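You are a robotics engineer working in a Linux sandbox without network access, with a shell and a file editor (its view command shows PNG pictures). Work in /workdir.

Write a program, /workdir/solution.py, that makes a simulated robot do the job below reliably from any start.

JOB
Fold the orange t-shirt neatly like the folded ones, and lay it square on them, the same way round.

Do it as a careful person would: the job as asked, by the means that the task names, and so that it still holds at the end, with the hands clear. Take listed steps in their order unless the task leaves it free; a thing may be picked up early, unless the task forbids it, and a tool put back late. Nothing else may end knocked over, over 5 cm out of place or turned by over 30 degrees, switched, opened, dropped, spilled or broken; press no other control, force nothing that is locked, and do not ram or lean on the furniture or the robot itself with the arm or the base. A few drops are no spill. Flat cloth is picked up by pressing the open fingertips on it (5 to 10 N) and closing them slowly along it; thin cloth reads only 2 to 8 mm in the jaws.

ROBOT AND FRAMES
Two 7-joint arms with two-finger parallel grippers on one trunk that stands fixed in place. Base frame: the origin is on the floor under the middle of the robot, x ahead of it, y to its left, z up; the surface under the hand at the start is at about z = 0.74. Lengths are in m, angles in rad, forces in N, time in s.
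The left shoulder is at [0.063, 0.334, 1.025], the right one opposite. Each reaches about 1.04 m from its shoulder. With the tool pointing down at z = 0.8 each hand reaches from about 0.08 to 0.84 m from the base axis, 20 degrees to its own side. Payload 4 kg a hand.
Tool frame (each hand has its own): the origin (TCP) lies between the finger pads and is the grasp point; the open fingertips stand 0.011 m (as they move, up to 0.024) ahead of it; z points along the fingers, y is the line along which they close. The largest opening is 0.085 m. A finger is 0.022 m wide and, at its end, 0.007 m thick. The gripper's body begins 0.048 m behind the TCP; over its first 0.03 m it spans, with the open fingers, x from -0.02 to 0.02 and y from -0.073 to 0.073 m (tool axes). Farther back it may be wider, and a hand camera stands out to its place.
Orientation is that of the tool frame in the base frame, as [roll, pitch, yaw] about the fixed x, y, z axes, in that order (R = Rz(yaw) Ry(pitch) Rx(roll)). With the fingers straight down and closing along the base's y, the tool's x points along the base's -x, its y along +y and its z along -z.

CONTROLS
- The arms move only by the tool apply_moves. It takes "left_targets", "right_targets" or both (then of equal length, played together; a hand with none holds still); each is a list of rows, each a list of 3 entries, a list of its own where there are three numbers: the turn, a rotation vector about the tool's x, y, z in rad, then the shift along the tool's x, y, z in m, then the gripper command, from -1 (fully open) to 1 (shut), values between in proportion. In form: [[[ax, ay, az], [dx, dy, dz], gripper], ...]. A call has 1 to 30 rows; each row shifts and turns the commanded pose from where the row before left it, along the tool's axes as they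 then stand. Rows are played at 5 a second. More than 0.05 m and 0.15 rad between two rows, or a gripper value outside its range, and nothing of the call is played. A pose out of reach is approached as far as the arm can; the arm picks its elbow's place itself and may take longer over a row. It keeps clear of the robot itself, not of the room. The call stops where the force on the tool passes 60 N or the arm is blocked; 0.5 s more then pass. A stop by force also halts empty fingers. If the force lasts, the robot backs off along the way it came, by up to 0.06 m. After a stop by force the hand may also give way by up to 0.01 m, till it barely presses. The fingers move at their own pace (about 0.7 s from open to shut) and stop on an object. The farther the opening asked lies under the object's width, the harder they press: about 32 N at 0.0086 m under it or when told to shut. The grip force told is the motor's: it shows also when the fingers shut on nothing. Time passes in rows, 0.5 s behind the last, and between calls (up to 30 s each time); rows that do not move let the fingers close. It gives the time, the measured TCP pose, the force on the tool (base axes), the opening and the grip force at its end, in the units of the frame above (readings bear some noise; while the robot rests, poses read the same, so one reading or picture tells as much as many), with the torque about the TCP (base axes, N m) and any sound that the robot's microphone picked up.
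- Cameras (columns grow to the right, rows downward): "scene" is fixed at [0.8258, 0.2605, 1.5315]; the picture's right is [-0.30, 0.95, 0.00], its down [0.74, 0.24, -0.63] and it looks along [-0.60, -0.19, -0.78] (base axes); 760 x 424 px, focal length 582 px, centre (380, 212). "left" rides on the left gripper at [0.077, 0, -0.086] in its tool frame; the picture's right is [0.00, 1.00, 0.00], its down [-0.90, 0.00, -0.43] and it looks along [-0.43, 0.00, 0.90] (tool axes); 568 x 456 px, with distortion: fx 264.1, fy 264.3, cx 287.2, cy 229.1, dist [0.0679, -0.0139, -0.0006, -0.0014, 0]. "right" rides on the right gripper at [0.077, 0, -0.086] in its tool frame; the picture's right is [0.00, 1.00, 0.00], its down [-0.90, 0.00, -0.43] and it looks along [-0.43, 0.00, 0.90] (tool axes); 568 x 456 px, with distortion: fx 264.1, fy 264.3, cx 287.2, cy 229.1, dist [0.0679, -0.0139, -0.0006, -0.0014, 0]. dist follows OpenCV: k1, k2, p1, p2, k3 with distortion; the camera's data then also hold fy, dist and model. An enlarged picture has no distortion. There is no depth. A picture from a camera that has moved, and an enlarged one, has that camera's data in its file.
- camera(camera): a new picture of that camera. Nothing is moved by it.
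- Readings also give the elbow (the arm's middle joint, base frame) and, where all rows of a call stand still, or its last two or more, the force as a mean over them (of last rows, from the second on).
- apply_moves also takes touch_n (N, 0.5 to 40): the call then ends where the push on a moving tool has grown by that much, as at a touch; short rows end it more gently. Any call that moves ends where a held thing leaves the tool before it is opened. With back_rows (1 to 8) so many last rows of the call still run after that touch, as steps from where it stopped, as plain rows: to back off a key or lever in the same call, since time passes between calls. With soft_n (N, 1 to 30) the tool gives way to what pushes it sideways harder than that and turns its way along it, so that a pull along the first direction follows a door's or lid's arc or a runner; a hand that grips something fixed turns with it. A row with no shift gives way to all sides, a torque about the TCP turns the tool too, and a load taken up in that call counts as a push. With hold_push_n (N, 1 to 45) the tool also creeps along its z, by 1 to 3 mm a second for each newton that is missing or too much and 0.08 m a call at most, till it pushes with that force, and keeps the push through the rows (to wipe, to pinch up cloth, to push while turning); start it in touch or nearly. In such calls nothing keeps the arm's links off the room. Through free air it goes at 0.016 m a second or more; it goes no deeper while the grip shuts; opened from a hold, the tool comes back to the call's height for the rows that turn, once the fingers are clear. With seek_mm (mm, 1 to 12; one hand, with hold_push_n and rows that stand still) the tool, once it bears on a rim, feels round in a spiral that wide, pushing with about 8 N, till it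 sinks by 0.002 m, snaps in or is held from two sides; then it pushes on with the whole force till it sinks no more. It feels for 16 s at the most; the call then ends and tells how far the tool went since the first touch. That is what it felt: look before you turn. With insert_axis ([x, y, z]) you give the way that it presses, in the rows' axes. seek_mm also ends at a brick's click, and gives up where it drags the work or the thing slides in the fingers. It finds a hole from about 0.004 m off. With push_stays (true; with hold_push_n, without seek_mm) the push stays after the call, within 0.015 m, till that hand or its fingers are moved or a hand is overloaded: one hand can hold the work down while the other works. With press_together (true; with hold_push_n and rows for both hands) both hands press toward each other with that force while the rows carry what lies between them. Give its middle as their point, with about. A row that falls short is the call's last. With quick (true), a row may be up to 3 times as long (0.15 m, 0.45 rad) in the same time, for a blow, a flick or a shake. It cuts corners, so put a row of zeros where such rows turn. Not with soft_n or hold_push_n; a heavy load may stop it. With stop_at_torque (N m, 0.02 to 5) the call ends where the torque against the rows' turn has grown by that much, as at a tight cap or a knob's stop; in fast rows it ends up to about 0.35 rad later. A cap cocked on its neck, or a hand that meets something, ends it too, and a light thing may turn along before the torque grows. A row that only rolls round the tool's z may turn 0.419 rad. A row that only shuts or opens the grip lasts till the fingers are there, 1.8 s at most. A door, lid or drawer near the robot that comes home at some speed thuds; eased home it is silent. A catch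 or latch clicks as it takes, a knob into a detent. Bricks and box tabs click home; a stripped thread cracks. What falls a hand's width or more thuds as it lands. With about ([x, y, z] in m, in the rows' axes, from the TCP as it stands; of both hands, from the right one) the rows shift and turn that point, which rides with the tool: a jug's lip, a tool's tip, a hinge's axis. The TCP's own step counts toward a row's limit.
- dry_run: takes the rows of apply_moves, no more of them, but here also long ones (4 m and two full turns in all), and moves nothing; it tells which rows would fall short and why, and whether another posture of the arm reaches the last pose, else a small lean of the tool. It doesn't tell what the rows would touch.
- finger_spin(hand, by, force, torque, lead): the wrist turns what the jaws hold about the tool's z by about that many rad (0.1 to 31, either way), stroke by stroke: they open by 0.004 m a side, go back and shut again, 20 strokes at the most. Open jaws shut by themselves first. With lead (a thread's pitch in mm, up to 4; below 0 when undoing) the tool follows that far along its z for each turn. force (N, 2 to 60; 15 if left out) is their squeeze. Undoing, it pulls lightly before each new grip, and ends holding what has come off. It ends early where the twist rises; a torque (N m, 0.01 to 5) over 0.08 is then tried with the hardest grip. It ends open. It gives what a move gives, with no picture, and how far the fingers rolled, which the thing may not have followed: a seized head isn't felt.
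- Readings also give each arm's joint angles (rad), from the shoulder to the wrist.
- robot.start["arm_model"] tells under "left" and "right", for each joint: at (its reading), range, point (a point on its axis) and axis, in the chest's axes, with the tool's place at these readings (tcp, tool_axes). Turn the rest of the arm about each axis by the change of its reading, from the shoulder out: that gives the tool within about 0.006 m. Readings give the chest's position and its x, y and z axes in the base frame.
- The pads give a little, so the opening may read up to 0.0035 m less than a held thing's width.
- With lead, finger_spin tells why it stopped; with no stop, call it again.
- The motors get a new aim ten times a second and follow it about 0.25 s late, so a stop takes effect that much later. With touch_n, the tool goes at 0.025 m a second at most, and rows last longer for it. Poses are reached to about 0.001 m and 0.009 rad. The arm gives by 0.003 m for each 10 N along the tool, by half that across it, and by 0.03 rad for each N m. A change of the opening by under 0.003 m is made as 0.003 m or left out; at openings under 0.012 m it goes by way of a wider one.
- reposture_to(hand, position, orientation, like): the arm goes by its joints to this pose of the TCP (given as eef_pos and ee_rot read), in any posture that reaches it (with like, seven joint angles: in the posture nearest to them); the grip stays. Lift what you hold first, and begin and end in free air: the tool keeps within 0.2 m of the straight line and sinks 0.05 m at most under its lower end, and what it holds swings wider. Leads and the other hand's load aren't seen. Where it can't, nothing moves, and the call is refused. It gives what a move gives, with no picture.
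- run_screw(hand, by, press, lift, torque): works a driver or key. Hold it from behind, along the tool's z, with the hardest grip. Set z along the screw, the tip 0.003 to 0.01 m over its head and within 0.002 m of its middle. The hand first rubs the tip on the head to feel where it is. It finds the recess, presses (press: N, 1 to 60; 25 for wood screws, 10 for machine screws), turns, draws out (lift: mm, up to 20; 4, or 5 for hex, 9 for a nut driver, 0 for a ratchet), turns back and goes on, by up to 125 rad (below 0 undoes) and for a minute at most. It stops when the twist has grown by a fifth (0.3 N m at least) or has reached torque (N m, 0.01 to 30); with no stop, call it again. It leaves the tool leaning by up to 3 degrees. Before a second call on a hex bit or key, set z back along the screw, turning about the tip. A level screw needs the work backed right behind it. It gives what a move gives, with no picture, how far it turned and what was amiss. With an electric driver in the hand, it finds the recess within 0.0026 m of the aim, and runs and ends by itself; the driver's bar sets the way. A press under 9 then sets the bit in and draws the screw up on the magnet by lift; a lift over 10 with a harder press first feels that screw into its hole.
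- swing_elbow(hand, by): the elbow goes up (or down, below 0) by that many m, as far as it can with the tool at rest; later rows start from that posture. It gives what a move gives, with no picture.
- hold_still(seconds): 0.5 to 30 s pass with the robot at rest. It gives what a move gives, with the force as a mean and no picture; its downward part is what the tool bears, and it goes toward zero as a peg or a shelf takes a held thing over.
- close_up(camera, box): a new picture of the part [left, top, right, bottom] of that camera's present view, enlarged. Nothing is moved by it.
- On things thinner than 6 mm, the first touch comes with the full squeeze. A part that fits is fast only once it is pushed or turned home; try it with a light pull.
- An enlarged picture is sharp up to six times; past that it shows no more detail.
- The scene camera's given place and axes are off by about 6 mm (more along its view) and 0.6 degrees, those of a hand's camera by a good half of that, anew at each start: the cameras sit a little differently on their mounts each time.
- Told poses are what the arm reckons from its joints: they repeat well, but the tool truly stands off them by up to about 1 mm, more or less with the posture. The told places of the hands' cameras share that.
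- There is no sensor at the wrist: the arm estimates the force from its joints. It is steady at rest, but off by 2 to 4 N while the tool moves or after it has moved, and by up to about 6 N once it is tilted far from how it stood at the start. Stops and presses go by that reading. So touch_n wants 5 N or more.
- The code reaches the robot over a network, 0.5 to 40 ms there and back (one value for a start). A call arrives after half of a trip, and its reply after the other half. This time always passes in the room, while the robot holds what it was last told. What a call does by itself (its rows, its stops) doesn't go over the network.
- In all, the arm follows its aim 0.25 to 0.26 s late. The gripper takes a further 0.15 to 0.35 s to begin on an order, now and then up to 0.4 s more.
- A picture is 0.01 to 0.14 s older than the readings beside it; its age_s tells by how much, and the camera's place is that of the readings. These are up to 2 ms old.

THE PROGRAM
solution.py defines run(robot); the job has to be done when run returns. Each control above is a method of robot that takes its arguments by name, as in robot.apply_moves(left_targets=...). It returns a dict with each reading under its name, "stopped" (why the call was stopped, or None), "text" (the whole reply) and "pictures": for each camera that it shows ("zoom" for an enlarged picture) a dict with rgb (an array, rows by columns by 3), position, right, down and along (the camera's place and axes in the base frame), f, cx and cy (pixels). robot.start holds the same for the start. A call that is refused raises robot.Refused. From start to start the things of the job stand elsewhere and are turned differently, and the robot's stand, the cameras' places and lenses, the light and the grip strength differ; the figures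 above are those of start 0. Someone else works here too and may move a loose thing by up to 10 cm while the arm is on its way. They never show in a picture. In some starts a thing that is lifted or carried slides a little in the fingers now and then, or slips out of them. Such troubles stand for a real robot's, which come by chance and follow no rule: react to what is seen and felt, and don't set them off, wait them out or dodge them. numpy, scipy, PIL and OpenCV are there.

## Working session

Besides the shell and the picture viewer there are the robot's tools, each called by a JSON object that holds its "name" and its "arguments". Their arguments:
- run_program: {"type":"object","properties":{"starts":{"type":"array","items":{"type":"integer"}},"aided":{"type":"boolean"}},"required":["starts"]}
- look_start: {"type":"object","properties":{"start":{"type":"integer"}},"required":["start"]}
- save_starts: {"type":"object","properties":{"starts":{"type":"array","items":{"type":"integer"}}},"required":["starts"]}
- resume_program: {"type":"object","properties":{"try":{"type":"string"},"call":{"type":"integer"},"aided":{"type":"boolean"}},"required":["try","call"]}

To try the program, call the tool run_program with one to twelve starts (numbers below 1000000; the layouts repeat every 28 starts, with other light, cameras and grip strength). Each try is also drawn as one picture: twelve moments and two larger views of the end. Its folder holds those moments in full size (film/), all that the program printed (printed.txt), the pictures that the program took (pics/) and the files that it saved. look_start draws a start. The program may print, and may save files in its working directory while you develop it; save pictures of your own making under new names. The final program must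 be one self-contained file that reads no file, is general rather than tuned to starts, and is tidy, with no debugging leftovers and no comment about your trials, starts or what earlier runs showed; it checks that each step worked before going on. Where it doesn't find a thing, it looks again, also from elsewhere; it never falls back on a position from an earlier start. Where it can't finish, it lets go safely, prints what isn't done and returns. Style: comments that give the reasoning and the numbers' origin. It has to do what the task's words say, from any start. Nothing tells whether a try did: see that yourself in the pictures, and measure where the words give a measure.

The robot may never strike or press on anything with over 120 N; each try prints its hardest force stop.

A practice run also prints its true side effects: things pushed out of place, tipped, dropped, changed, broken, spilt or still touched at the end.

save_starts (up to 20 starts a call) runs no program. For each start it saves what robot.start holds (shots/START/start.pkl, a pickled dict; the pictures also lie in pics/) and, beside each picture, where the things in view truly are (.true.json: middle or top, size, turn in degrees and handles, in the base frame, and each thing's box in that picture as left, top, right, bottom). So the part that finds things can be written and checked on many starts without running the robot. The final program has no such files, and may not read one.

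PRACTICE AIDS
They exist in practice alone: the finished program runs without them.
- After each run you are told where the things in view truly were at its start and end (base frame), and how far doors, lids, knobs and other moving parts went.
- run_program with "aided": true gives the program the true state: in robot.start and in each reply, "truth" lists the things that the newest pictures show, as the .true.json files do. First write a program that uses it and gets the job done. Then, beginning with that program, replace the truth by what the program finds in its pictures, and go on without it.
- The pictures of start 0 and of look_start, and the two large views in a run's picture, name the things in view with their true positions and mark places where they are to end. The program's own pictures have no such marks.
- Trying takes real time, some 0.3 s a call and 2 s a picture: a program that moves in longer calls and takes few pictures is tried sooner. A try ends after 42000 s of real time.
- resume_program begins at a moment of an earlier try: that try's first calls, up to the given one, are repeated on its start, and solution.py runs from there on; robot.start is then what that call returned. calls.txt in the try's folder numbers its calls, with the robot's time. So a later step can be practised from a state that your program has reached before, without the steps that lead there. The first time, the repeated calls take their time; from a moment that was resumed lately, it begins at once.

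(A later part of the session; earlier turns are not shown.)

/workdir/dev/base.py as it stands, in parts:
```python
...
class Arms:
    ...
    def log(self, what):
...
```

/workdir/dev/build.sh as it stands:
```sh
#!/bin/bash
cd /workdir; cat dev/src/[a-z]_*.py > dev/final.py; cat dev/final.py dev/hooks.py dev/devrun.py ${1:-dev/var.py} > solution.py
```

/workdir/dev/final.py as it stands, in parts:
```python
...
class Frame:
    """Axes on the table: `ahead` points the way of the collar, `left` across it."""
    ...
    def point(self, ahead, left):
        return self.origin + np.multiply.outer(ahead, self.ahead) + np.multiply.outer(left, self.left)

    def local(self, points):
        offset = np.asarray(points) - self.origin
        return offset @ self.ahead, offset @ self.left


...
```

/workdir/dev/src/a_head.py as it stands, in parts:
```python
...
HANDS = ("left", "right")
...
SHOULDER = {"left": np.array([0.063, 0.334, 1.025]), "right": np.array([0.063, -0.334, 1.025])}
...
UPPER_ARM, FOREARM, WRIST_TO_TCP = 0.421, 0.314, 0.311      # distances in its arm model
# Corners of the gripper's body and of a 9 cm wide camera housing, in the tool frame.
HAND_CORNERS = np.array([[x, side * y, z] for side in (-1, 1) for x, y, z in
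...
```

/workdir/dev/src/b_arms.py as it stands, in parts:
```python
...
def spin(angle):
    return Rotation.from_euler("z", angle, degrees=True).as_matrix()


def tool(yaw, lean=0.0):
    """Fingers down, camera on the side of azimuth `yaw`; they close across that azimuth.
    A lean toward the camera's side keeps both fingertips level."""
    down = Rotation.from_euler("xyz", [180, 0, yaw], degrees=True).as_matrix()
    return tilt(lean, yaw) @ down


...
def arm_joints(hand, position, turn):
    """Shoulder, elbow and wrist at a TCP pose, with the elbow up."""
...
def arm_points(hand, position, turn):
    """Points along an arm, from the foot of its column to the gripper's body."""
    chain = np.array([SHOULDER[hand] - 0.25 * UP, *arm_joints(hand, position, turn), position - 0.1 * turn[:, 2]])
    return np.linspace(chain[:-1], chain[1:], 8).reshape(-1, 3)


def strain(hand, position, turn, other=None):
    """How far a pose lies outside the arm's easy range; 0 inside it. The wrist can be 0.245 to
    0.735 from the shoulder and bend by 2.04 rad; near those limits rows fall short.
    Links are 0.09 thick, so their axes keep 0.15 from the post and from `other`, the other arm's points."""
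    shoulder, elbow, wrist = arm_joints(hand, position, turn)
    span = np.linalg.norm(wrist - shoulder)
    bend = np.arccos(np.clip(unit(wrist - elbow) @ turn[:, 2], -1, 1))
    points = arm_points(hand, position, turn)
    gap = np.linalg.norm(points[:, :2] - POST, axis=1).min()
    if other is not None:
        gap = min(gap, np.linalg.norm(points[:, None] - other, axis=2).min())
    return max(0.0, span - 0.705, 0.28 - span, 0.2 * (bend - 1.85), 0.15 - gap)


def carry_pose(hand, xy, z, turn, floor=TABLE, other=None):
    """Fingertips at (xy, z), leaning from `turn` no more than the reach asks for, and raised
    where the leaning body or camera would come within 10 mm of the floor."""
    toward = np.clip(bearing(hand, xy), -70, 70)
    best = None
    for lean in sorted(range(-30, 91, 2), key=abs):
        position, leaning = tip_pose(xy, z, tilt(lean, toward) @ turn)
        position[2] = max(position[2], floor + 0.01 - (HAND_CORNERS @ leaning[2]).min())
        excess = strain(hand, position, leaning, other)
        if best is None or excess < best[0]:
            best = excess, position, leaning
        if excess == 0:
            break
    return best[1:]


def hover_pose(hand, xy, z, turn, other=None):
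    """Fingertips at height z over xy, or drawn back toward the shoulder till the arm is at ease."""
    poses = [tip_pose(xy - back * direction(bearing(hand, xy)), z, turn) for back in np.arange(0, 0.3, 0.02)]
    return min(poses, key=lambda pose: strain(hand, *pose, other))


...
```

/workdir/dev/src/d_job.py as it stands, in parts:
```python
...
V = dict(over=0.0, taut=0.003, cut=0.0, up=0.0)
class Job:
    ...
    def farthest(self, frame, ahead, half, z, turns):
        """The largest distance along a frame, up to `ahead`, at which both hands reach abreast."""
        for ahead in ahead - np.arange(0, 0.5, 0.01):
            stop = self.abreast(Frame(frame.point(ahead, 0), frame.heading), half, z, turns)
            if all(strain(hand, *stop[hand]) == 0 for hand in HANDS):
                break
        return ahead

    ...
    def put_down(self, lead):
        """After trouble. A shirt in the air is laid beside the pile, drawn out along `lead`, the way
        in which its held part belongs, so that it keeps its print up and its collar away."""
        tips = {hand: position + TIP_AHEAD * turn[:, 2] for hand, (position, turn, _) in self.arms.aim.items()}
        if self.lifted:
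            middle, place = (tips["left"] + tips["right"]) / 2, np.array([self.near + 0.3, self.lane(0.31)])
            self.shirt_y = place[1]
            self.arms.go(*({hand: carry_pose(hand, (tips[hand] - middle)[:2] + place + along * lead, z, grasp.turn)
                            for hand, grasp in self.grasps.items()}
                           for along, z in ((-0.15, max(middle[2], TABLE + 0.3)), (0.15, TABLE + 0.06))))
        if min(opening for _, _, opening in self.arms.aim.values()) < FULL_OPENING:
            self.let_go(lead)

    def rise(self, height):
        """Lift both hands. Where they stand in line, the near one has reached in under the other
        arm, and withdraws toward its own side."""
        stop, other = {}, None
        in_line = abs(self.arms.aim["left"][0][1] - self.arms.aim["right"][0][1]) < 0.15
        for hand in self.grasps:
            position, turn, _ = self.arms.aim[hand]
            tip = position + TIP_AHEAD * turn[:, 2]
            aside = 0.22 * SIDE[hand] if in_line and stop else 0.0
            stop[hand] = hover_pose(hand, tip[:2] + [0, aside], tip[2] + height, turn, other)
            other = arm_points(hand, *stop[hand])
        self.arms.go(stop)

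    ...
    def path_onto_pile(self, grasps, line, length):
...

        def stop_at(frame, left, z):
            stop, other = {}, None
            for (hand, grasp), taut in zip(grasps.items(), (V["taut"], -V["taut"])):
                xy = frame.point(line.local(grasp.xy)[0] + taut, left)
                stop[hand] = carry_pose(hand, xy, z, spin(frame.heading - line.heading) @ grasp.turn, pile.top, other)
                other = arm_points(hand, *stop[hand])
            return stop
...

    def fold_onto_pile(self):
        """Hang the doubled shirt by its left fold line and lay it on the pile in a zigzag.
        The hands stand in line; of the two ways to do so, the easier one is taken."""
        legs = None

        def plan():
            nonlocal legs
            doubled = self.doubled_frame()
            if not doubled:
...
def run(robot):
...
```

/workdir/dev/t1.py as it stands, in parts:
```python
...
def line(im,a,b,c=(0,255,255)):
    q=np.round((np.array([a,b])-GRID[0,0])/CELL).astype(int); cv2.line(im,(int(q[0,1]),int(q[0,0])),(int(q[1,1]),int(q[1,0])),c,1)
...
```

```bash
cd /workdir/dev; python - <<'E'
def sub(f,a,b):
    s=open(f).read(); assert s.count(a)==1,(f,a,s.count(a)); open(f,'w').write(s.replace(a,b))
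def between(f,a,b,new):
    s=open(f).read(); i=s.index(a); j=s.index(b,i) if b else len(s); open(f,'w').write(s[:i]+new+s[j:])
f='src/d_job.py'
between(f,'        def stop_at(frame, left, z):','    def fold_onto_pile','''        def stop_at(x, y, z, heading):
            stop, other = {}, None
            for (hand, grasp), taut in zip(grasps.items(), (V["taut"], -V["taut"])):
                xy = Frame((x, y), heading).point(line.local(grasp.xy)[0] + taut, 0)
                stop[hand] = carry_pose(hand, xy, z, spin(heading - line.heading) @ grasp.turn, pile.top, other)
                other = arm_points(hand, *stop[hand])
            return stop
        # A hand's lean must suit every place on the way, so the stops lie 0.08 apart at most.
        last, path = None, []
        for leg in legs:
            path.append([])
            for frame, left, z in leg:
                station = np.array([*frame.point(0, left), z, frame.heading])
                last = station if last is None else last
                count = int(np.linalg.norm((station - last)[:3]) / 0.08) + 1
                path[-1] += [stop_at(*between) for between in np.linspace(last, station, count + 1)[1:]]
                last = station
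        return path

''')
E
./build.sh; for s in 9 11 23 14; do python mock2.py $s 2>&1 | grep -v "^Not done" | cut -c1-150 ; grep option /tmp/mock/log.txt | cut -c10-70; [ $s = 23 -o $s = 9 ] && sed -n '/>> fold_onto/,/>> check/p' /tmp/mock/log.txt | cut -c1-200; done
```

```text
  SHORT call 115 phase 3 right 0.187 20 [ 0.299 -0.277  0.84 ] [ 2.39 -2.16 -1.86  2.53 -0.58  2.04 -1.25]
start 9 time 177 calls 130 releases 4 gap (np.float64(0.118), 103) cpu 11
 right 0.0 [(0.0, 6, 27), (0.0, -30, 9)] 0.355 0.0 0.324
 left 0.0 [(0.0, 0, 0), (0.0, 24, 33)] 0.355 0.0 0.324
>> fold_onto_pile
>> take
   option right 0.0 [(0.0, 6, 27), (0.0, -30, 9)] 0.355 0.0 0.324
   option left 0.0 [(0.0, 0, 0), (0.0, 24, 33)] 0.355 0.0 0.324
#100 [    9s] t=138.2 apply6 l [0.619, 0.241, 0.964] w=0.07 F=[0, 0, 0] r [0.517, -0.352, 1.203] w=0.085 F=[0, 0, 0] ['']
       J [0.4, 0.7, 0.49, 1.17, -0.32, 1.35, 0.06] [0.36, 0.27, 0.62, 1.09, -0.19, 1.67, 0.2]
#101 [    9s] t=139.3 apply3 l [0.619, 0.241, 0.854] w=0.07 F=[0, 0, 0] r [0.517, -0.352, 1.203] w=0.085 F=[0, 0, 0] ['']
       J [0.4, 0.81, 0.46, 1.34, -0.37, 1.08, 0.11] [0.36, 0.27, 0.62, 1.09, -0.19, 1.67, 0.2]
#102 [    9s] t=142.8 apply15 l [0.619, 0.241, 0.854] w=0.07 F=[0, 0, 0] r [0.33, 0.204, 0.966] w=0.07 F=[0, 0, 0] ['']
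       J [0.4, 0.81, 0.46, 1.34, -0.37, 1.08, 0.11] [1.46, 0.52, 0.2, 1.6, 0.52, 0.71, -1.23]
#103 [    9s] t=143.9 apply3 l [0.619, 0.241, 0.854] w=0.07 F=[0, 0, 0] r [0.348, 0.239, 0.856] w=0.07 F=[0, 0, 0] ['']
       J [0.4, 0.81, 0.46, 1.34, -0.37, 1.08, 0.11] [1.46, 0.76, 0.25, 1.57, 0.56, 0.51, -1.34]
>> lies_as_seen
#104 camera left
#105 camera right
   seen True
#106 [    9s] t=147.6 apply16 l [0.619, 0.241, 0.794] w=0.006 F=[0, 0, 0] r [0.348, 0.239, 0.796] w=0.006 F=[0, 0, 0] ['']
       J [0.39, 0.89, 0.43, 1.39, -0.41, 0.95, 0.14] [1.5, 0.87, 0.31, 1.6, 0.59, 0.38, -1.43]
   grasps {'left': ([0.619, 0.241], 0, 0, 0.0), 'right': ([0.351, 0.241], 24, 33, 0.0)}
>> carry
#107 [   10s] t=153.5 apply27 l [0.592, -0.267, 1.242] w=0.006 F=[0, 0, 0] r [0.324, -0.344, 1.249] w=0.006 F=[0, 0, 0] ['']
       J [1.0, 0.68, 0.5, 0.64, -0.47, 1.01, -0.88] [1.35, -0.78, 0.5, 1.63, 0.48, 1.61, -0.08]
#108 camera scene
#109 camera left
#110 camera right
>> carry
#111 [   10s] t=156.2 apply11 l [0.626, -0.426, 1.043] w=0.006 F=[0, 0, 0] r [0.359, -0.506, 1.053] w=0.006 F=[0, 0, 0] ['']
       J [1.02, 1.05, 0.37, 0.65, -0.61, 0.44, -0.82] [1.35, -1.27, 0.83, 1.94, 0.84, 1.52, 0.17]
#112 camera scene
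#113 camera left
#114 camera right
>> carry
#115 [   10s] t=161.9 apply26 l [0.577, -0.196, 0.819] w=0.006 F=[0, 0, 0] r [0.285, -0.265, 0.835] w=0.006 F=[0, 0, 0] ['']
       J [0.91, 1.18, 0.46, 0.62, -0.45, 1.26, -0.85] [2.18, -2.2, -2.66, 2.39, -0.92, 2.02, -1.19]
#116 camera scene
#117 camera left
#118 camera right
#119 [   10s] t=163.6 apply6 l [0.571, -0.167, 0.854] w=0.035 F=[0, 0, 0] r [0.278, -0.236, 0.87] w=0.035 F=[0, 0, 0] ['']
       J [0.92, 1.06, 0.46, 0.78, -0.44, 1.23, -0.79] [1.82, -2.2, -2.7, 2.52, -0.95, 1.58, -1.2]
#120 [   10s] t=165.3 apply6 l [0.56, -0.152, 0.934] w=0.035 F=[0, 0, 0] r [0.274, -0.454, 0.96] w=0.035 F=[0, 0, 0] ['']
       J [0.92, 0.95, 0.48, 0.76, -0.42, 1.36, -0.8] [1.8, -1.35, -2.54, 2.32, -0.73, 2.04, -2.05]
>> check_packet
  SHORT call 121 phase 4 right 0.018 5 [ 0.472 -0.157  0.941] [-0.33  0.88 -1.47  2.53  2.14  1.4  -2.18]
start 11 time 175 calls 131 releases 4 gap (np.float64(0.15), 104) cpu 10
 right 0.0 [(0.0, 24, 54), (0.0, -12, 24)] 0.355 0.0 0.324
 left 0.0 [(0.0, 0, 0), (0.0, 24, 57)] 0.355 0.0 0.324
  SHORT call 37 phase 1 left 0.004 5 [0.907 0.377 0.847] [-0.05  1.4   0.41  0.03 -0.41  1.31 -1.51]
start 23 time 175 calls 130 releases 4 gap (np.float64(0.078), 103) cpu 9
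 right 0.0 [(0.0, 0, 21), (0.0, 0, 9)] 0.355 0.0 0.324
 left 0.0 [(0.0, 0, 0), (0.0, -12, -3)] 0.355 0.0 0.324
>> fold_onto_pile
>> take
   option right 0.0 [(0.0, 0, 21), (0.0, 0, 9)] 0.355 0.0 0.324
   option left 0.0 [(0.0, 0, 0), (0.0, -12, -3)] 0.355 0.0 0.324
#100 [    7s] t=138.6 apply6 l [0.619, 0.208, 0.964] w=0.07 F=[0, 0, 0] r [0.517, -0.384, 1.203] w=0.085 F=[0, 0, 0] ['']
       J [0.48, 0.72, 0.56, 1.14, -0.36, 1.37, 0.03] [0.28, 0.28, 0.63, 1.08, -0.21, 1.68, 0.28]
#101 [    7s] t=139.7 apply3 l [0.619, 0.208, 0.854] w=0.07 F=[0, 0, 0] r [0.517, -0.384, 1.203] w=0.085 F=[0, 0, 0] ['']
       J [0.48, 0.83, 0.52, 1.31, -0.42, 1.11, 0.08] [0.28, 0.28, 0.63, 1.08, -0.21, 1.68, 0.28]
#102 [    7s] t=143.0 apply14 l [0.619, 0.208, 0.854] w=0.07 F=[0, 0, 0] r [0.303, 0.12, 0.965] w=0.07 F=[0, 0, 0] ['']
       J [0.48, 0.83, 0.52, 1.31, -0.42, 1.11, 0.08] [1.21, 0.56, 0.28, 1.38, -0.21, 1.25, -1.11]
#103 [    7s] t=144.3 apply4 l [0.619, 0.208, 0.854] w=0.07 F=[0, 0, 0] r [0.35, 0.208, 0.855] w=0.07 F=[0, 0, 0] ['']
       J [0.48, 0.83, 0.52, 1.31, -0.42, 1.11, 0.08] [1.16, 0.9, 0.26, 1.1, -0.27, 1.2, -1.11]
>> lies_as_seen
#104 camera left
#105 camera right
   seen True
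#106 [    7s] t=148.0 apply16 l [0.619, 0.208, 0.794] w=0.006 F=[0, 0, 0] r [0.35, 0.208, 0.795] w=0.006 F=[0, 0, 0] ['']
       J [0.47, 0.91, 0.49, 1.37, -0.46, 0.98, 0.11] [1.16, 0.97, 0.24, 1.15, -0.28, 1.07, -1.09]
   grasps {'left': ([0.619, 0.208], 0, 0, 0.0), 'right': ([0.351, 0.208], -12, 3, 0.0)}
>> carry
#107 [    7s] t=153.5 apply25 l [0.611, -0.326, 1.242] w=0.006 F=[0, 0, 0] r [0.346, -0.308, 1.247] w=0.006 F=[0, 0, 0] ['']
       J [1.02, 0.74, 0.49, 0.67, -0.55, 0.75, -0.5] [0.76, -0.13, 0.59, 1.31, 0.06, 1.84, -0.5]
#108 camera scene
#109 camera left
#110 camera right
>> carry
#111 [    8s] t=156.2 apply11 l [0.589, -0.488, 1.042] w=0.006 F=[0, 0, 0] r [0.321, -0.47, 1.051] w=0.006 F=[0, 0, 0] ['']
       J [1.07, 1.11, 0.28, 0.64, -0.69, 0.25, -0.41] [0.51, -0.0, 1.02, 1.85, 0.01, 1.35, 0.16]
#112 camera scene
#113 camera left
#114 camera right
>> carry
#115 [    8s] t=159.7 apply15 l [0.632, -0.253, 0.819] w=0.006 F=[0, 0, 0] r [0.356, -0.221, 0.819] w=0.006 F=[0, 0, 0] ['']
       J [0.92, 1.19, 0.47, 0.68, -0.54, 0.92, -0.44] [0.77, 0.49, 0.6, 2.23, -0.53, 0.62, -0.11]
#116 camera scene
#117 camera left
#118 camera right
#119 [    8s] t=161.4 apply6 l [0.636, -0.224, 0.854] w=0.035 F=[0, 0, 0] r [0.36, -0.191, 0.854] w=0.035 F=[0, 0, 0] ['']
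       J [0.9, 1.1, 0.46, 0.79, -0.54, 0.92, -0.38] [0.91, 0.43, 0.67, 2.15, -0.44, 0.75, -0.28]
#120 [    8s] t=163.1 apply6 l [0.632, -0.21, 0.938] w=0.035 F=[0, 0, 0] r [0.358, -0.41, 0.934] w=0.035 F=[0, 0, 0] ['']
       J [0.9, 0.99, 0.48, 0.73, -0.51, 1.07, -0.41] [0.46, 0.24, 0.88, 2.08, -0.21, 0.98, 0.19]
>> check_packet
start 14 time 181 calls 132 releases 4 gap (np.float64(0.134), 109) cpu 10
 right 0.02 [(0.0, 0, 9), (0.0, 0, 0)] 0.355 0.0 0.324
 left 0.036 [(0.0, 0, 0), (0.0, 0, 0)] 0.355 0.0 0.324
```

```bash
cd /workdir/dev; python - <<'E'
def sub(f,a,b):
    s=open(f).read(); assert s.count(a)==1,(f,a,s.count(a)); open(f,'w').write(s.replace(a,b))
f='src/b_arms.py'
sub(f,'''near those limits rows fall short.
    Links''','''near those limits rows fall short. Within 0.2
    of the shoulder's upright axis the arm would have to bend over backward.
    Links''')
sub(f,"0.2 * (bend - 1.85), 0.15 - gap)","0.2 * (bend - 1.85), 0.15 - gap,\n               0.2 - np.linalg.norm((wrist - shoulder)[:2]))")
sub(f,"range(-30, 91, 2)","range(-60, 91, 2)")
f='src/d_job.py'
sub(f,"stop[hand] = hover_pose(hand, tip[:2] + [0, aside], tip[2] + height, turn, other)","stop[hand] = carry_pose(hand, tip[:2] + [0, aside], tip[2] + height, turn, other=other)")
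E
./build.sh; run(){ for s in "$@"; do mkdir -p /tmp/m$s; sed "s#/tmp/mock#/tmp/m$s#g" mock2.py > /tmp/m$s/m.py; echo "$(python /tmp/m$s/m.py $s 2>&1 | grep -v '^Not done' | grep -v 'call 37' | cut -c1-150 | tr '\n' ' ') $(grep option /tmp/m$s/log.txt | cut -c10-60 | tr '\n' ' ')"; done; }; (run $(seq 0 13) > /tmp/a.txt &  run $(seq 14 27) > /tmp/b.txt; wait); cat /tmp/a.txt /tmp/b.txt
```

```text
start 0 time 173 calls 130 releases 4 gap (np.float64(0.117), 103) cpu 12   right 0.0 [(0.0, 6, 27), (0.0, -30, 9)] 0.355 0.0   left 0.0 [(0.0, 0, 0), (0.0, 24, 33)] 0.355 0.0 0. 
  SHORT call 35 phase 0 left 0.052 22 [-0.142  0.404  1.344] [-2.78 -0.18  0.01  1.16  0.    2.04  1.22]   SHORT call 36 phase 0 left 0.009 1 [0.159 0.404 1.271] [-0.51 -0.4   0.08  1.44  0.    2.04 -0.99] start 1 time 177 calls 130 releases 4 gap (np.float64(0.099), 104) cpu 17   right 0.1 [(0.0, 6, 18), (0.0, 48, 45)] 0.355 0.0   left 0.0 [(0.0, 0, 0), (0.0, 0, -9)] 0.355 0.0 0.3 
start 2 time 176 calls 131 releases 4 gap (np.float64(0.148), 104) cpu 13   right 0.0 [(0.0, 6, 33), (0.0, 0, 18)] 0.355 0.0 0  left 0.0 [(0.0, 0, 0), (0.0, 24, 30)] 0.355 0.0 0. 
start 3 time 172 calls 130 releases 4 gap (np.float64(0.129), 120) cpu 13   right 0.0 [(0.0, 6, 24), (0.0, 0, 9)] 0.355 0.0 0.  left 0.0 [(0.0, 0, 0), (0.0, 24, 30)] 0.355 0.0 0. 
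  SHORT call 35 phase 0 left 0.121 22 [-0.141  0.383  1.345] [-3.05 -0.21 -0.19  1.18  0.07  2.04  1.33]   SHORT call 36 phase 0 left 0.121 5 [-0.141  0.383  1.345] [-3.05 -0.21 -0.19  1.18  0.07  2.04  1.33]   SHORT call 38 phase 1 left 0.003 5 [0.862 0.386 0.848] [-0.07  1.39  0.03  0.03 -0.03  1.47 -1.5 ] start 4 time 184 calls 131 releases 4 gap (np.float64(0.158), 105) cpu 16   right 0.014 [(0.0, 6, 15), (0.0, 0, 0)] 0.355 0.0   left 0.0 [(0.0, 0, 0), (0.0, 0, -6)] 0.355 0.0 0.3 
start 5 time 174 calls 130 releases 4 gap (np.float64(0.133), 108) cpu 13   right 0.0 [(0.0, 0, 21), (0.0, 0, 9)] 0.355 0.0 0.  left 0.0 [(0.0, 0, 0), (0.0, -18, -3)] 0.355 0.0 0 
start 6 time 173 calls 130 releases 4 gap (np.float64(0.125), 102) cpu 13   right 0.0 [(0.0, 6, 33), (0.0, -126, 48)] 0.355 0.  left 0.0 [(0.0, 0, 0), (0.0, 30, 36)] 0.355 0.0 0. 
start 7 time 175 calls 130 releases 4 gap (np.float64(0.143), 108) cpu 14   right 0.0 [(0.0, 6, 24), (0.0, 0, 12)] 0.355 0.0 0  left 0.005 [(0.0, 0, 0), (0.0, 18, 21)] 0.355 0.0  
start 8 time 172 calls 130 releases 4 gap (np.float64(0.144), 103) cpu 14   right 0.0 [(0.0, 12, 39), (0.0, -48, 21)] 0.355 0.  left 0.0 [(0.0, 0, 0), (0.0, 24, 42)] 0.355 0.0 0. 
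start 9 time 175 calls 130 releases 4 gap (np.float64(0.122), 103) cpu 14   right 0.0 [(0.0, 6, 27), (0.0, -30, 9)] 0.355 0.0   left 0.0 [(0.0, 0, 0), (0.0, 24, 33)] 0.355 0.0 0. 
start 10 time 175 calls 130 releases 4 gap (np.float64(0.129), 120) cpu 13   right 0.0 [(0.0, 6, 18), (0.0, 0, 9)] 0.355 0.0 0.  left 0.04 [(0.0, 0, 0), (0.0, 12, 21)] 0.355 0.0 0 
start 11 time 177 calls 132 releases 4 gap (np.float64(0.146), 105) cpu 14   right 0.0 [(0.0, 24, 54), (0.0, -12, 24)] 0.355 0.  left 0.0 [(0.0, 0, 0), (0.0, 24, 57)] 0.355 0.0 0. 
  SHORT call 35 phase 0 left 0.11 22 [-0.14   0.331  1.346] [ 1.09 -0.8  -0.23  1.44 -0.5   2.04 -3.05]   SHORT call 35 phase 0 right 0.033 23 [-0.176 -0.184  1.316] [ 0.6  -0.77 -0.59  1.2  -0.53  2.04 -3.05]   SHORT call 36 phase 0 left 0.02 1 [0.16  0.334 1.272] [ 0.43 -0.48  0.24  1.49  0.    2.04 -1.79] start 12 time 189 calls 133 releases 4 gap (np.float64(0.143), 123) cpu 17   right 0.0 [(0.0, 0, 6), (0.0, 0, 0)] 0.355 0.0 0.3  left 0.003 [(0.0, 0, 0), (0.0, 0, 0)] 0.355 0.0 0. 
start 13 time 174 calls 130 releases 4 gap (np.float64(0.135), 120) cpu 12   right 0.0 [(0.0, 6, 30), (0.0, -6, 15)] 0.355 0.0   left 0.02 [(0.0, 0, 0), (0.0, 18, 33)] 0.355 0.0 0 
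start 14 time 178 calls 131 releases 4 gap (np.float64(0.121), 108) cpu 14   right 0.02 [(0.0, 0, 9), (0.0, 0, 0)] 0.355 0.0 0.  left 0.036 [(0.0, 0, 0), (0.0, 0, 0)] 0.355 0.0 0. 
  SHORT call 120 phase 4 right 0.013 5 [0.416 0.153 0.852] [ 3.05 -1.54  1.62  2.2   2.45  1.05 -1.25] start 15 time 180 calls 131 releases 4 gap (np.float64(0.139), 62) cpu 15   right 0.0 [(np.float64(0.04), 54, 60), (0.0, 0, 0)  left 0.0 [(0.0, 0, 0), (0.0, 54, 54)] 0.355 0.0 0. 
start 16 time 176 calls 130 releases 4 gap (np.float64(0.119), 120) cpu 13   right 0.0 [(0.0, 0, 9), (0.0, 0, 0)] 0.355 0.0 0.3  left 0.024 [(0.0, 0, 0), (0.0, 0, 0)] 0.355 0.0 0. 
  SHORT call 35 phase 0 left 0.092 24 [-0.13   0.389  1.31 ] [-3.05 -0.22 -0.25  1.25  0.08  2.04  1.28]   SHORT call 36 phase 0 left 0.092 7 [-0.13   0.389  1.31 ] [-3.05 -0.22 -0.25  1.25  0.08  2.04  1.28]   SHORT call 38 phase 1 left 0.004 5 [0.862 0.392 0.848] [-0.08  1.39 -0.04  0.03  0.04  1.46 -1.49]   SHORT call 38 phase 1 right 0.003 5 [ 0.861 -0.127  0.849] [ 0.25  1.39  0.13  0.03 -0.14  1.39 -1.81] start 17 time 186 calls 132 releases 4 gap (np.float64(0.11), 106) cpu 15   right 0.0 [(0.0, 6, 15), (0.0, 0, 0)] 0.355 0.0 0.  left 0.001 [(0.0, 0, 0), (0.0, 0, -6)] 0.355 0.0 0 
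start 18 time 175 calls 130 releases 4 gap (np.float64(0.125), 116) cpu 13   right 0.0 [(0.0, 0, 3), (0.0, 0, 0)] 0.355 0.0 0.3  left 0.068 [(0.0, 0, 0), (0.0, 0, 0)] 0.355 0.0 0. 
start 19 time 172 calls 129 releases 4 gap (np.float64(0.149), 103) cpu 14   right 0.0 [(0.0, 18, 45), (0.0, -54, 60)] 0.355 0.  left 0.0 [(0.0, 0, 0), (0.0, 54, 42)] 0.355 0.0 0. 
  SHORT call 35 phase 0 left 0.069 29 [0.077 0.312 1.283] [-0.95 -0.71 -0.15  1.57  0.01  2.04 -0.73]   SHORT call 35 phase 0 right 0.06 23 [-0.174 -0.206  1.316] [ 0.68 -0.72 -0.59  1.27 -0.51  2.04 -3.05]   SHORT call 36 phase 0 left 0.069 13 [0.077 0.312 1.283] [-0.95 -0.71 -0.15  1.57  0.01  2.04 -0.73]   SHORT call 36 phase 0 right 0.06 7 [-0.174 -0.206  1.316] [ 0.68 -0.72 -0.59  1.27 -0.51  2.04 -3.05] start 20 time 195 calls 135 releases 4 gap (np.float64(0.12), 117) cpu 16   right 0.031 [(0.0, 0, 0), (0.0, 0, 0)] 0.355 0.0 0  left 0.046 [(0.0, 0, 0), (0.0, 0, 0)] 0.355 0.0 0. 
  SHORT call 35 phase 0 left 0.068 29 [0.077 0.312 1.283] [-0.88 -0.7  -0.16  1.58  0.03  2.04 -0.8 ]   SHORT call 35 phase 0 right 0.06 23 [-0.174 -0.206  1.316] [ 0.68 -0.72 -0.59  1.27 -0.51  2.04 -3.05]   SHORT call 36 phase 0 left 0.068 13 [0.077 0.312 1.283] [-0.88 -0.7  -0.16  1.58  0.03  2.04 -0.8 ]   SHORT call 36 phase 0 right 0.06 7 [-0.174 -0.206  1.316] [ 0.68 -0.72 -0.59  1.27 -0.51  2.04 -3.05] start 21 time 194 calls 135 releases 4 gap (np.float64(0.139), 117) cpu 17   right 0.013 [(0.0, 0, 0), (0.0, 0, 0)] 0.355 0.0 0  left 0.039 [(0.0, 0, 0), (0.0, 0, 0)] 0.355 0.0 0. 
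  SHORT call 35 phase 0 left 0.067 29 [0.077 0.312 1.283] [-1.21 -0.74 -0.12  1.58 -0.05  2.04 -0.48]   SHORT call 35 phase 0 right 0.06 23 [-0.174 -0.206  1.316] [ 0.68 -0.72 -0.59  1.27 -0.51  2.04 -3.05]   SHORT call 36 phase 0 left 0.067 13 [0.077 0.312 1.283] [-1.21 -0.74 -0.12  1.58 -0.05  2.04 -0.48]   SHORT call 36 phase 0 right 0.06 7 [-0.174 -0.206  1.316] [ 0.68 -0.72 -0.59  1.27 -0.51  2.04 -3.05] start 22 time 191 calls 134 releases 4 gap (np.float64(0.151), 112) cpu 18   right 0.022 [(0.0, 0, 0), (0.0, 0, 0)] 0.355 0.0 0  left 0.016 [(0.0, 0, 0), (0.0, 0, 0)] 0.355 0.0 0. 
start 23 time 175 calls 130 releases 4 gap (np.float64(0.083), 103) cpu 13   right 0.0 [(0.0, 0, 21), (0.0, 0, 9)] 0.355 0.0 0.  left 0.0 [(0.0, 0, 0), (0.0, -12, -3)] 0.355 0.0 0 
  SHORT call 35 phase 0 left 0.052 22 [-0.142  0.407  1.344] [-2.76 -0.18  0.01  1.16  0.    2.04  1.21]   SHORT call 36 phase 0 left 0.007 1 [0.159 0.407 1.271] [-0.55 -0.4   0.07  1.43  0.    2.04 -0.95] start 24 time 180 calls 131 releases 4 gap (np.float64(0.109), 104) cpu 17   right 0.098 [(0.0, 6, 18), (0.0, 48, 48)] 0.355 0.  left 0.0 [(0.0, 0, 0), (0.0, 0, -9)] 0.355 0.0 0.3 
start 25 time 171 calls 130 releases 4 gap (np.float64(0.138), 103) cpu 14   right 0.0 [(0.0, 6, 39), (0.0, -54, 24)] 0.355 0.0  left 0.0 [(0.0, 0, 0), (0.0, 24, 39)] 0.355 0.0 0. 
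start 26 time 177 calls 130 releases 4 gap (np.float64(0.139), 108) cpu 13   right 0.003 [(0.0, 0, 12), (0.0, 0, 9)] 0.355 0.0   left 0.087 [(0.0, 0, 0), (0.0, 0, 9)] 0.355 0.0 0. 
start 27 time 176 calls 131 releases 4 gap (np.float64(0.124), 103) cpu 12   right 0.0 [(0.0, 6, 33), (0.0, -126, 48)] 0.355 0.  left 0.0 [(0.0, 0, 0), (0.0, 30, 36)] 0.355 0.0 0. 
```

```bash
cd /workdir/dev; python - <<'E'
def sub(f,a,b):
    s=open(f).read(); assert s.count(a)==1,(f,a,s.count(a)); open(f,'w').write(s.replace(a,b))
f='src/b_arms.py'
sub(f,'''near those limits rows fall short. Within 0.2
    of the shoulder's upright axis the arm would have to bend over backward.
    Links''','''near those limits rows fall short.
    Links''')
sub(f,"0.2 * (bend - 1.85), 0.15 - gap,\n               0.2 - np.linalg.norm((wrist - shoulder)[:2]))","0.2 * (bend - 1.85), 0.15 - gap)")
sub(f,"range(-60, 91, 2)","range(-30, 91, 2)")
sub(f,"span - 0.705,","span - EASY_SPAN,")
sub('src/a_head.py',"# Corners of the gripper","EASY_SPAN = UPPER_ARM + FOREARM - 0.03              # shoulder to wrist, with the elbow still bent\n# Corners of the gripper")
f='src/d_job.py'
sub(f,"stop[hand] = carry_pose(hand, tip[:2] + [0, aside], tip[2] + height, turn, other=other)","stop[hand] = hover_pose(hand, tip[:2] + [0, aside], tip[2] + height, turn, other)")
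sub(f,"if all(strain(hand, *stop[hand]) == 0 for hand in HANDS):","if all(np.linalg.norm(arm_joints(hand, *stop[hand])[2] - SHOULDER[hand]) <= EASY_SPAN for hand in HANDS):")
sub(f,"spin(heading - line.heading) @ grasp.turn, pile.top, other)","tool(grasp.yaw + heading - line.heading), pile.top, other)")
sub(f,"+ along * lead, z, grasp.turn)","+ along * lead, z, tool(grasp.yaw))")
E
cat > mockall.sh <<'E'
#!/bin/bash
cd /workdir/dev
run(){ for s in "$@"; do mkdir -p /tmp/m$s; sed "s#/tmp/mock#/tmp/m$s#g" mock2.py > /tmp/m$s/m.py; echo "$(python /tmp/m$s/m.py $s 2>&1 | grep -v 'does not cover' | grep -v 'call 37' | sed 's/np.float64//g' | cut -c1-150 | tr '\n' ' ') $(grep option /tmp/m$s/log.txt | sed 's/np.float64//g; s/\].*//' | cut -c10-60 | tr '\n' ' ')"; done; }
(run $(seq 0 13) > /tmp/a.txt &  run $(seq 14 27) > /tmp/b.txt; wait); cat /tmp/a.txt /tmp/b.txt
E
chmod +x mockall.sh; ./build.sh; ./mockall.sh
```

```text
start 0 time 171 calls 129 releases 4 gap ((0.103), 107) cpu 11   right 0.0 [(0.0, 6, 27), (0.0, -30, 9)  left 0.0 [(0.0, 0, 0), (0.0, 24, 33) 
start 1 time 176 calls 131 releases 4 gap ((0.135), 105) cpu 9   right 0.0 [(0.0, 6, 18), (0.0, 48, 45)  left 0.0 [(0.0, 0, 0), (0.0, 0, -9) 
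start 2 time 176 calls 131 releases 4 gap ((0.145), 104) cpu 12   right 0.0 [(0.0, 6, 33), (0.0, 0, 18)  left 0.0 [(0.0, 0, 0), (0.0, 24, 30) 
start 3 time 172 calls 130 releases 4 gap ((0.139), 116) cpu 11   right 0.0 [(0.0, 6, 24), (0.0, 0, 9)  left 0.0 [(0.0, 0, 0), (0.0, 24, 30) 
start 4 time 181 calls 132 releases 4 gap ((0.145), 105) cpu 10   right 0.018 [(0.0, 6, 15), (0.0, 0, 0)  left 0.0 [(0.0, 0, 0), (0.0, 0, -6) 
start 5 time 175 calls 130 releases 4 gap ((0.126), 116) cpu 11   right 0.0 [(0.0, 0, 21), (0.0, 0, 9)  left 0.0 [(0.0, 0, 0), (0.0, -18, -3) 
start 6 time 171 calls 129 releases 4 gap ((0.106), 107) cpu 15   right 0.0 [(0.0, 6, 33), (0.0, -126, 48)  left 0.0 [(0.0, 0, 0), (0.0, 30, 36) 
start 7 time 175 calls 130 releases 4 gap ((0.142), 116) cpu 13   right 0.0 [(0.0, 6, 24), (0.0, 0, 12)  left 0.005 [(0.0, 0, 0), (0.0, 18, 21) 
start 8 time 169 calls 129 releases 4 gap ((0.135), 107) cpu 12   right 0.0 [(0.0, 12, 39), (0.0, -48, 21)  left 0.0 [(0.0, 0, 0), (0.0, 24, 42) 
start 9 time 172 calls 129 releases 4 gap ((0.1), 107) cpu 12   right 0.007 [(0.0, 6, 27), (0.0, -30, 9)  left 0.0 [(0.0, 0, 0), (0.0, 24, 33) 
start 10 time 175 calls 130 releases 4 gap ((0.137), 116) cpu 11   right 0.0 [(0.0, 6, 18), (0.0, 0, 9)  left 0.04 [(0.0, 0, 0), (0.0, 12, 21) 
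start 11 time 175 calls 131 releases 4 gap ((0.15), 104) cpu 9   right 0.0 [(0.0, 24, 54), (0.0, -12, 24)  left 0.0 [(0.0, 0, 0), (0.0, 24, 57) 
start 12 time 179 calls 131 releases 4 gap ((0.153), 105) cpu 10   right 0.004 [(0.0, 0, 6), (0.0, 0, 0)  left 0.003 [(0.0, 0, 0), (0.0, 0, 0) 
start 13 time 174 calls 130 releases 4 gap ((0.147), 104) cpu 11   right 0.0 [(0.0, 6, 30), (0.0, -6, 15)  left 0.02 [(0.0, 0, 0), (0.0, 18, 33) 
start 14 time 181 calls 132 releases 4 gap ((0.13), 109) cpu 12   right 0.023 [(0.0, 0, 9), (0.0, 0, 0)  left 0.036 [(0.0, 0, 0), (0.0, 0, 0) 
start 15 time 177 calls 131 releases 4 gap ((0.139), 62) cpu 10   right 0.0 [((0.04), 54, 60), (0.0, 0, 0)  left 0.0 [(0.0, 0, 0), (0.0, 54, 54) 
start 16 time 180 calls 131 releases 4 gap ((0.153), 113) cpu 11   right 0.0 [(0.0, 0, 9), (0.0, 0, 0)  left 0.024 [(0.0, 0, 0), (0.0, 0, 0) 
start 17 time 181 calls 132 releases 4 gap ((0.143), 105) cpu 10   right 0.012 [(0.0, 6, 15), (0.0, 0, 0)  left 0.0 [(0.0, 0, 0), (0.0, 0, -6) 
start 18 time 176 calls 130 releases 4 gap ((0.125), 116) cpu 9   right 0.0 [(0.0, 0, 3), (0.0, 0, 0)  left 0.068 [(0.0, 0, 0), (0.0, 0, 0) 
start 19 time 172 calls 129 releases 4 gap ((0.148), 103) cpu 12   right 0.0 [(0.0, 18, 45), (0.0, -54, 60)  left 0.0 [(0.0, 0, 0), (0.0, 54, 42) 
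start 20 time 183 calls 132 releases 4 gap ((0.12), 114) cpu 12   right 0.031 [(0.0, 0, 0), (0.0, 0, 0)  left 0.046 [(0.0, 0, 0), (0.0, 0, 0) 
start 21 time 183 calls 132 releases 4 gap ((0.139), 114) cpu 12   right 0.013 [(0.0, 0, 0), (0.0, 0, 0)  left 0.039 [(0.0, 0, 0), (0.0, 0, 0) 
start 22 time 180 calls 131 releases 4 gap ((0.163), 109) cpu 13   right 0.022 [(0.0, 0, 0), (0.0, 0, 0)  left 0.016 [(0.0, 0, 0), (0.0, 0, 0) 
start 23 time 175 calls 130 releases 4 gap ((0.078), 103) cpu 10   right 0.0 [(0.0, 0, 21), (0.0, 0, 9)  left 0.0 [(0.0, 0, 0), (0.0, -12, -3) 
start 24 time 175 calls 131 releases 4 gap ((0.138), 105) cpu 10   right 0.0 [(0.0, 6, 18), (0.0, 48, 48)  left 0.0 [(0.0, 0, 0), (0.0, 0, -9) 
start 25 time 169 calls 129 releases 4 gap ((0.126), 107) cpu 12   right 0.0 [(0.0, 6, 39), (0.0, -54, 24)  left 0.0 [(0.0, 0, 0), (0.0, 24, 39) 
start 26 time 176 calls 130 releases 4 gap ((0.135), 116) cpu 10   right 0.0 [(0.0, 0, 12), (0.0, 0, 9)  left 0.087 [(0.0, 0, 0), (0.0, 0, 9) 
start 27 time 171 calls 130 releases 4 gap ((0.105), 108) cpu 11   right 0.0 [(0.0, 6, 33), (0.0, -126, 48)  left 0.0 [(0.0, 0, 0), (0.0, 30, 36) 
```

```bash
cd /workdir/dev; python - <<'E'
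def sub(f,a,b):
    s=open(f).read(); assert s.count(a)==1,(f,a,s.count(a)); open(f,'w').write(s.replace(a,b))
f='src/d_job.py'
sub(f,"def stop_at(x, y, z, heading):","def stop_at(x, y, z, heading, leaning):")
sub(f,'''                stop[hand] = carry_pose(hand, xy, z, tool(grasp.yaw + heading - line.heading), pile.top, other)''','''                turn = tool(grasp.yaw + heading - line.heading, leaning * grasp.lean)
                stop[hand] = carry_pose(hand, xy, z, turn, pile.top, other)''')
sub(f,"z, frame.heading])","z, frame.heading, frame is line])")
sub(f,"        # A hand's lean must suit","        # The hands straighten up on their way to the pile, where the arms have more room.\n        # A hand's lean must suit")
E
./build.sh; for s in 0 6 9 27 15 11; do python mock2.py $s | grep -v "not cover"; done; sed -n '/def path_onto_pile/,/def fold_onto/p' src/d_job.py; cat var.py
```

```text
start 0 time 173 calls 130 releases 4 gap (np.float64(0.114), 103) cpu 8
start 6 time 170 calls 129 releases 4 gap (np.float64(0.12), 102) cpu 10
start 9 time 175 calls 130 releases 4 gap (np.float64(0.118), 103) cpu 10
start 27 time 171 calls 130 releases 4 gap (np.float64(0.12), 103) cpu 12
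start 15 time 175 calls 130 releases 4 gap (np.float64(0.139), 62) cpu 11
start 11 time 173 calls 130 releases 4 gap (np.float64(0.15), 104) cpu 9
    def path_onto_pile(self, grasps, line, length):
        """Three legs that take the left fold line over the pile, down to its right edge and back to
        its left. Cloth that touches stays where it is while the hands go sideways as fast as they
        sink; so the shirt comes in hanging free, and both later legs run at 45 degrees."""
        pile = self.pile
        goal = Frame(pile.point(-length / 2, -pile.width / 2), pile.heading)
        # From the fingertips to the right fold: the pile's width, less the part gathered in the jaws.
        body = pile.width - 0.003 + V["up"]
        sleeve = (SHIRT_WIDTH - pile.width) / 2 + SLEEVE
        clear, over = pile.top + body + sleeve + 0.01, V["over"]
        legs = ([(line, -0.04, TABLE + 0.13), (line, -0.15, clear - 0.1), (goal, 0.3, clear), (goal, sleeve + 0.03 - over, clear),
                 (goal, sleeve + 0.01 - over, clear), (goal, sleeve - over, clear)],
                [(goal, left - over, pile.top + body + up) for left, up in ((sleeve - 0.01, sleeve - 0.01), (0.08, 0.08), (0.01, 0.01), (0, -0.02))],
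                [(goal, left, pile.top + height) for left, height in (
                    (0.02, body - 0.035), (0.11, body - 0.115), (0.18, body - 0.195), (pile.width - 0.025, 0.022))])

        def stop_at(x, y, z, heading, leaning):
            stop, other = {}, None
            for (hand, grasp), taut in zip(grasps.items(), (V["taut"], -V["taut"])):
                xy = Frame((x, y), heading).point(line.local(grasp.xy)[0] + taut, 0)
                turn = tool(grasp.yaw + heading - line.heading, leaning * grasp.lean)
                stop[hand] = carry_pose(hand, xy, z, turn, pile.top, other)
                other = arm_points(hand, *stop[hand])
            return stop
        # The hands straighten up on their way to the pile, where the arms have more room.
        # A hand's lean must suit every place on the way, so the stops lie 0.08 apart at most.
        last, path = None, []
        for leg in legs:
            path.append([])
            for frame, left, z in leg:
                station = np.array([*frame.point(0, left), z, frame.heading, frame is line])
                last = station if last is None else last
                count = int(np.linalg.norm((station - last)[:3]) / 0.08) + 1
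                path[-1] += [stop_at(*between) for between in np.linspace(last, station, count + 1)[1:]]
                last = station
        return path

    def fold_onto_pile(self):
def setup(robot):
    v = variant(robot)
    if v in (0, 7, 25, 4): V['over'] = 0.02
    if v in (13, 25, 20, 19): V['taut'] = 0.008
    LOG('variant', v, V['over'], V['taut'])
```

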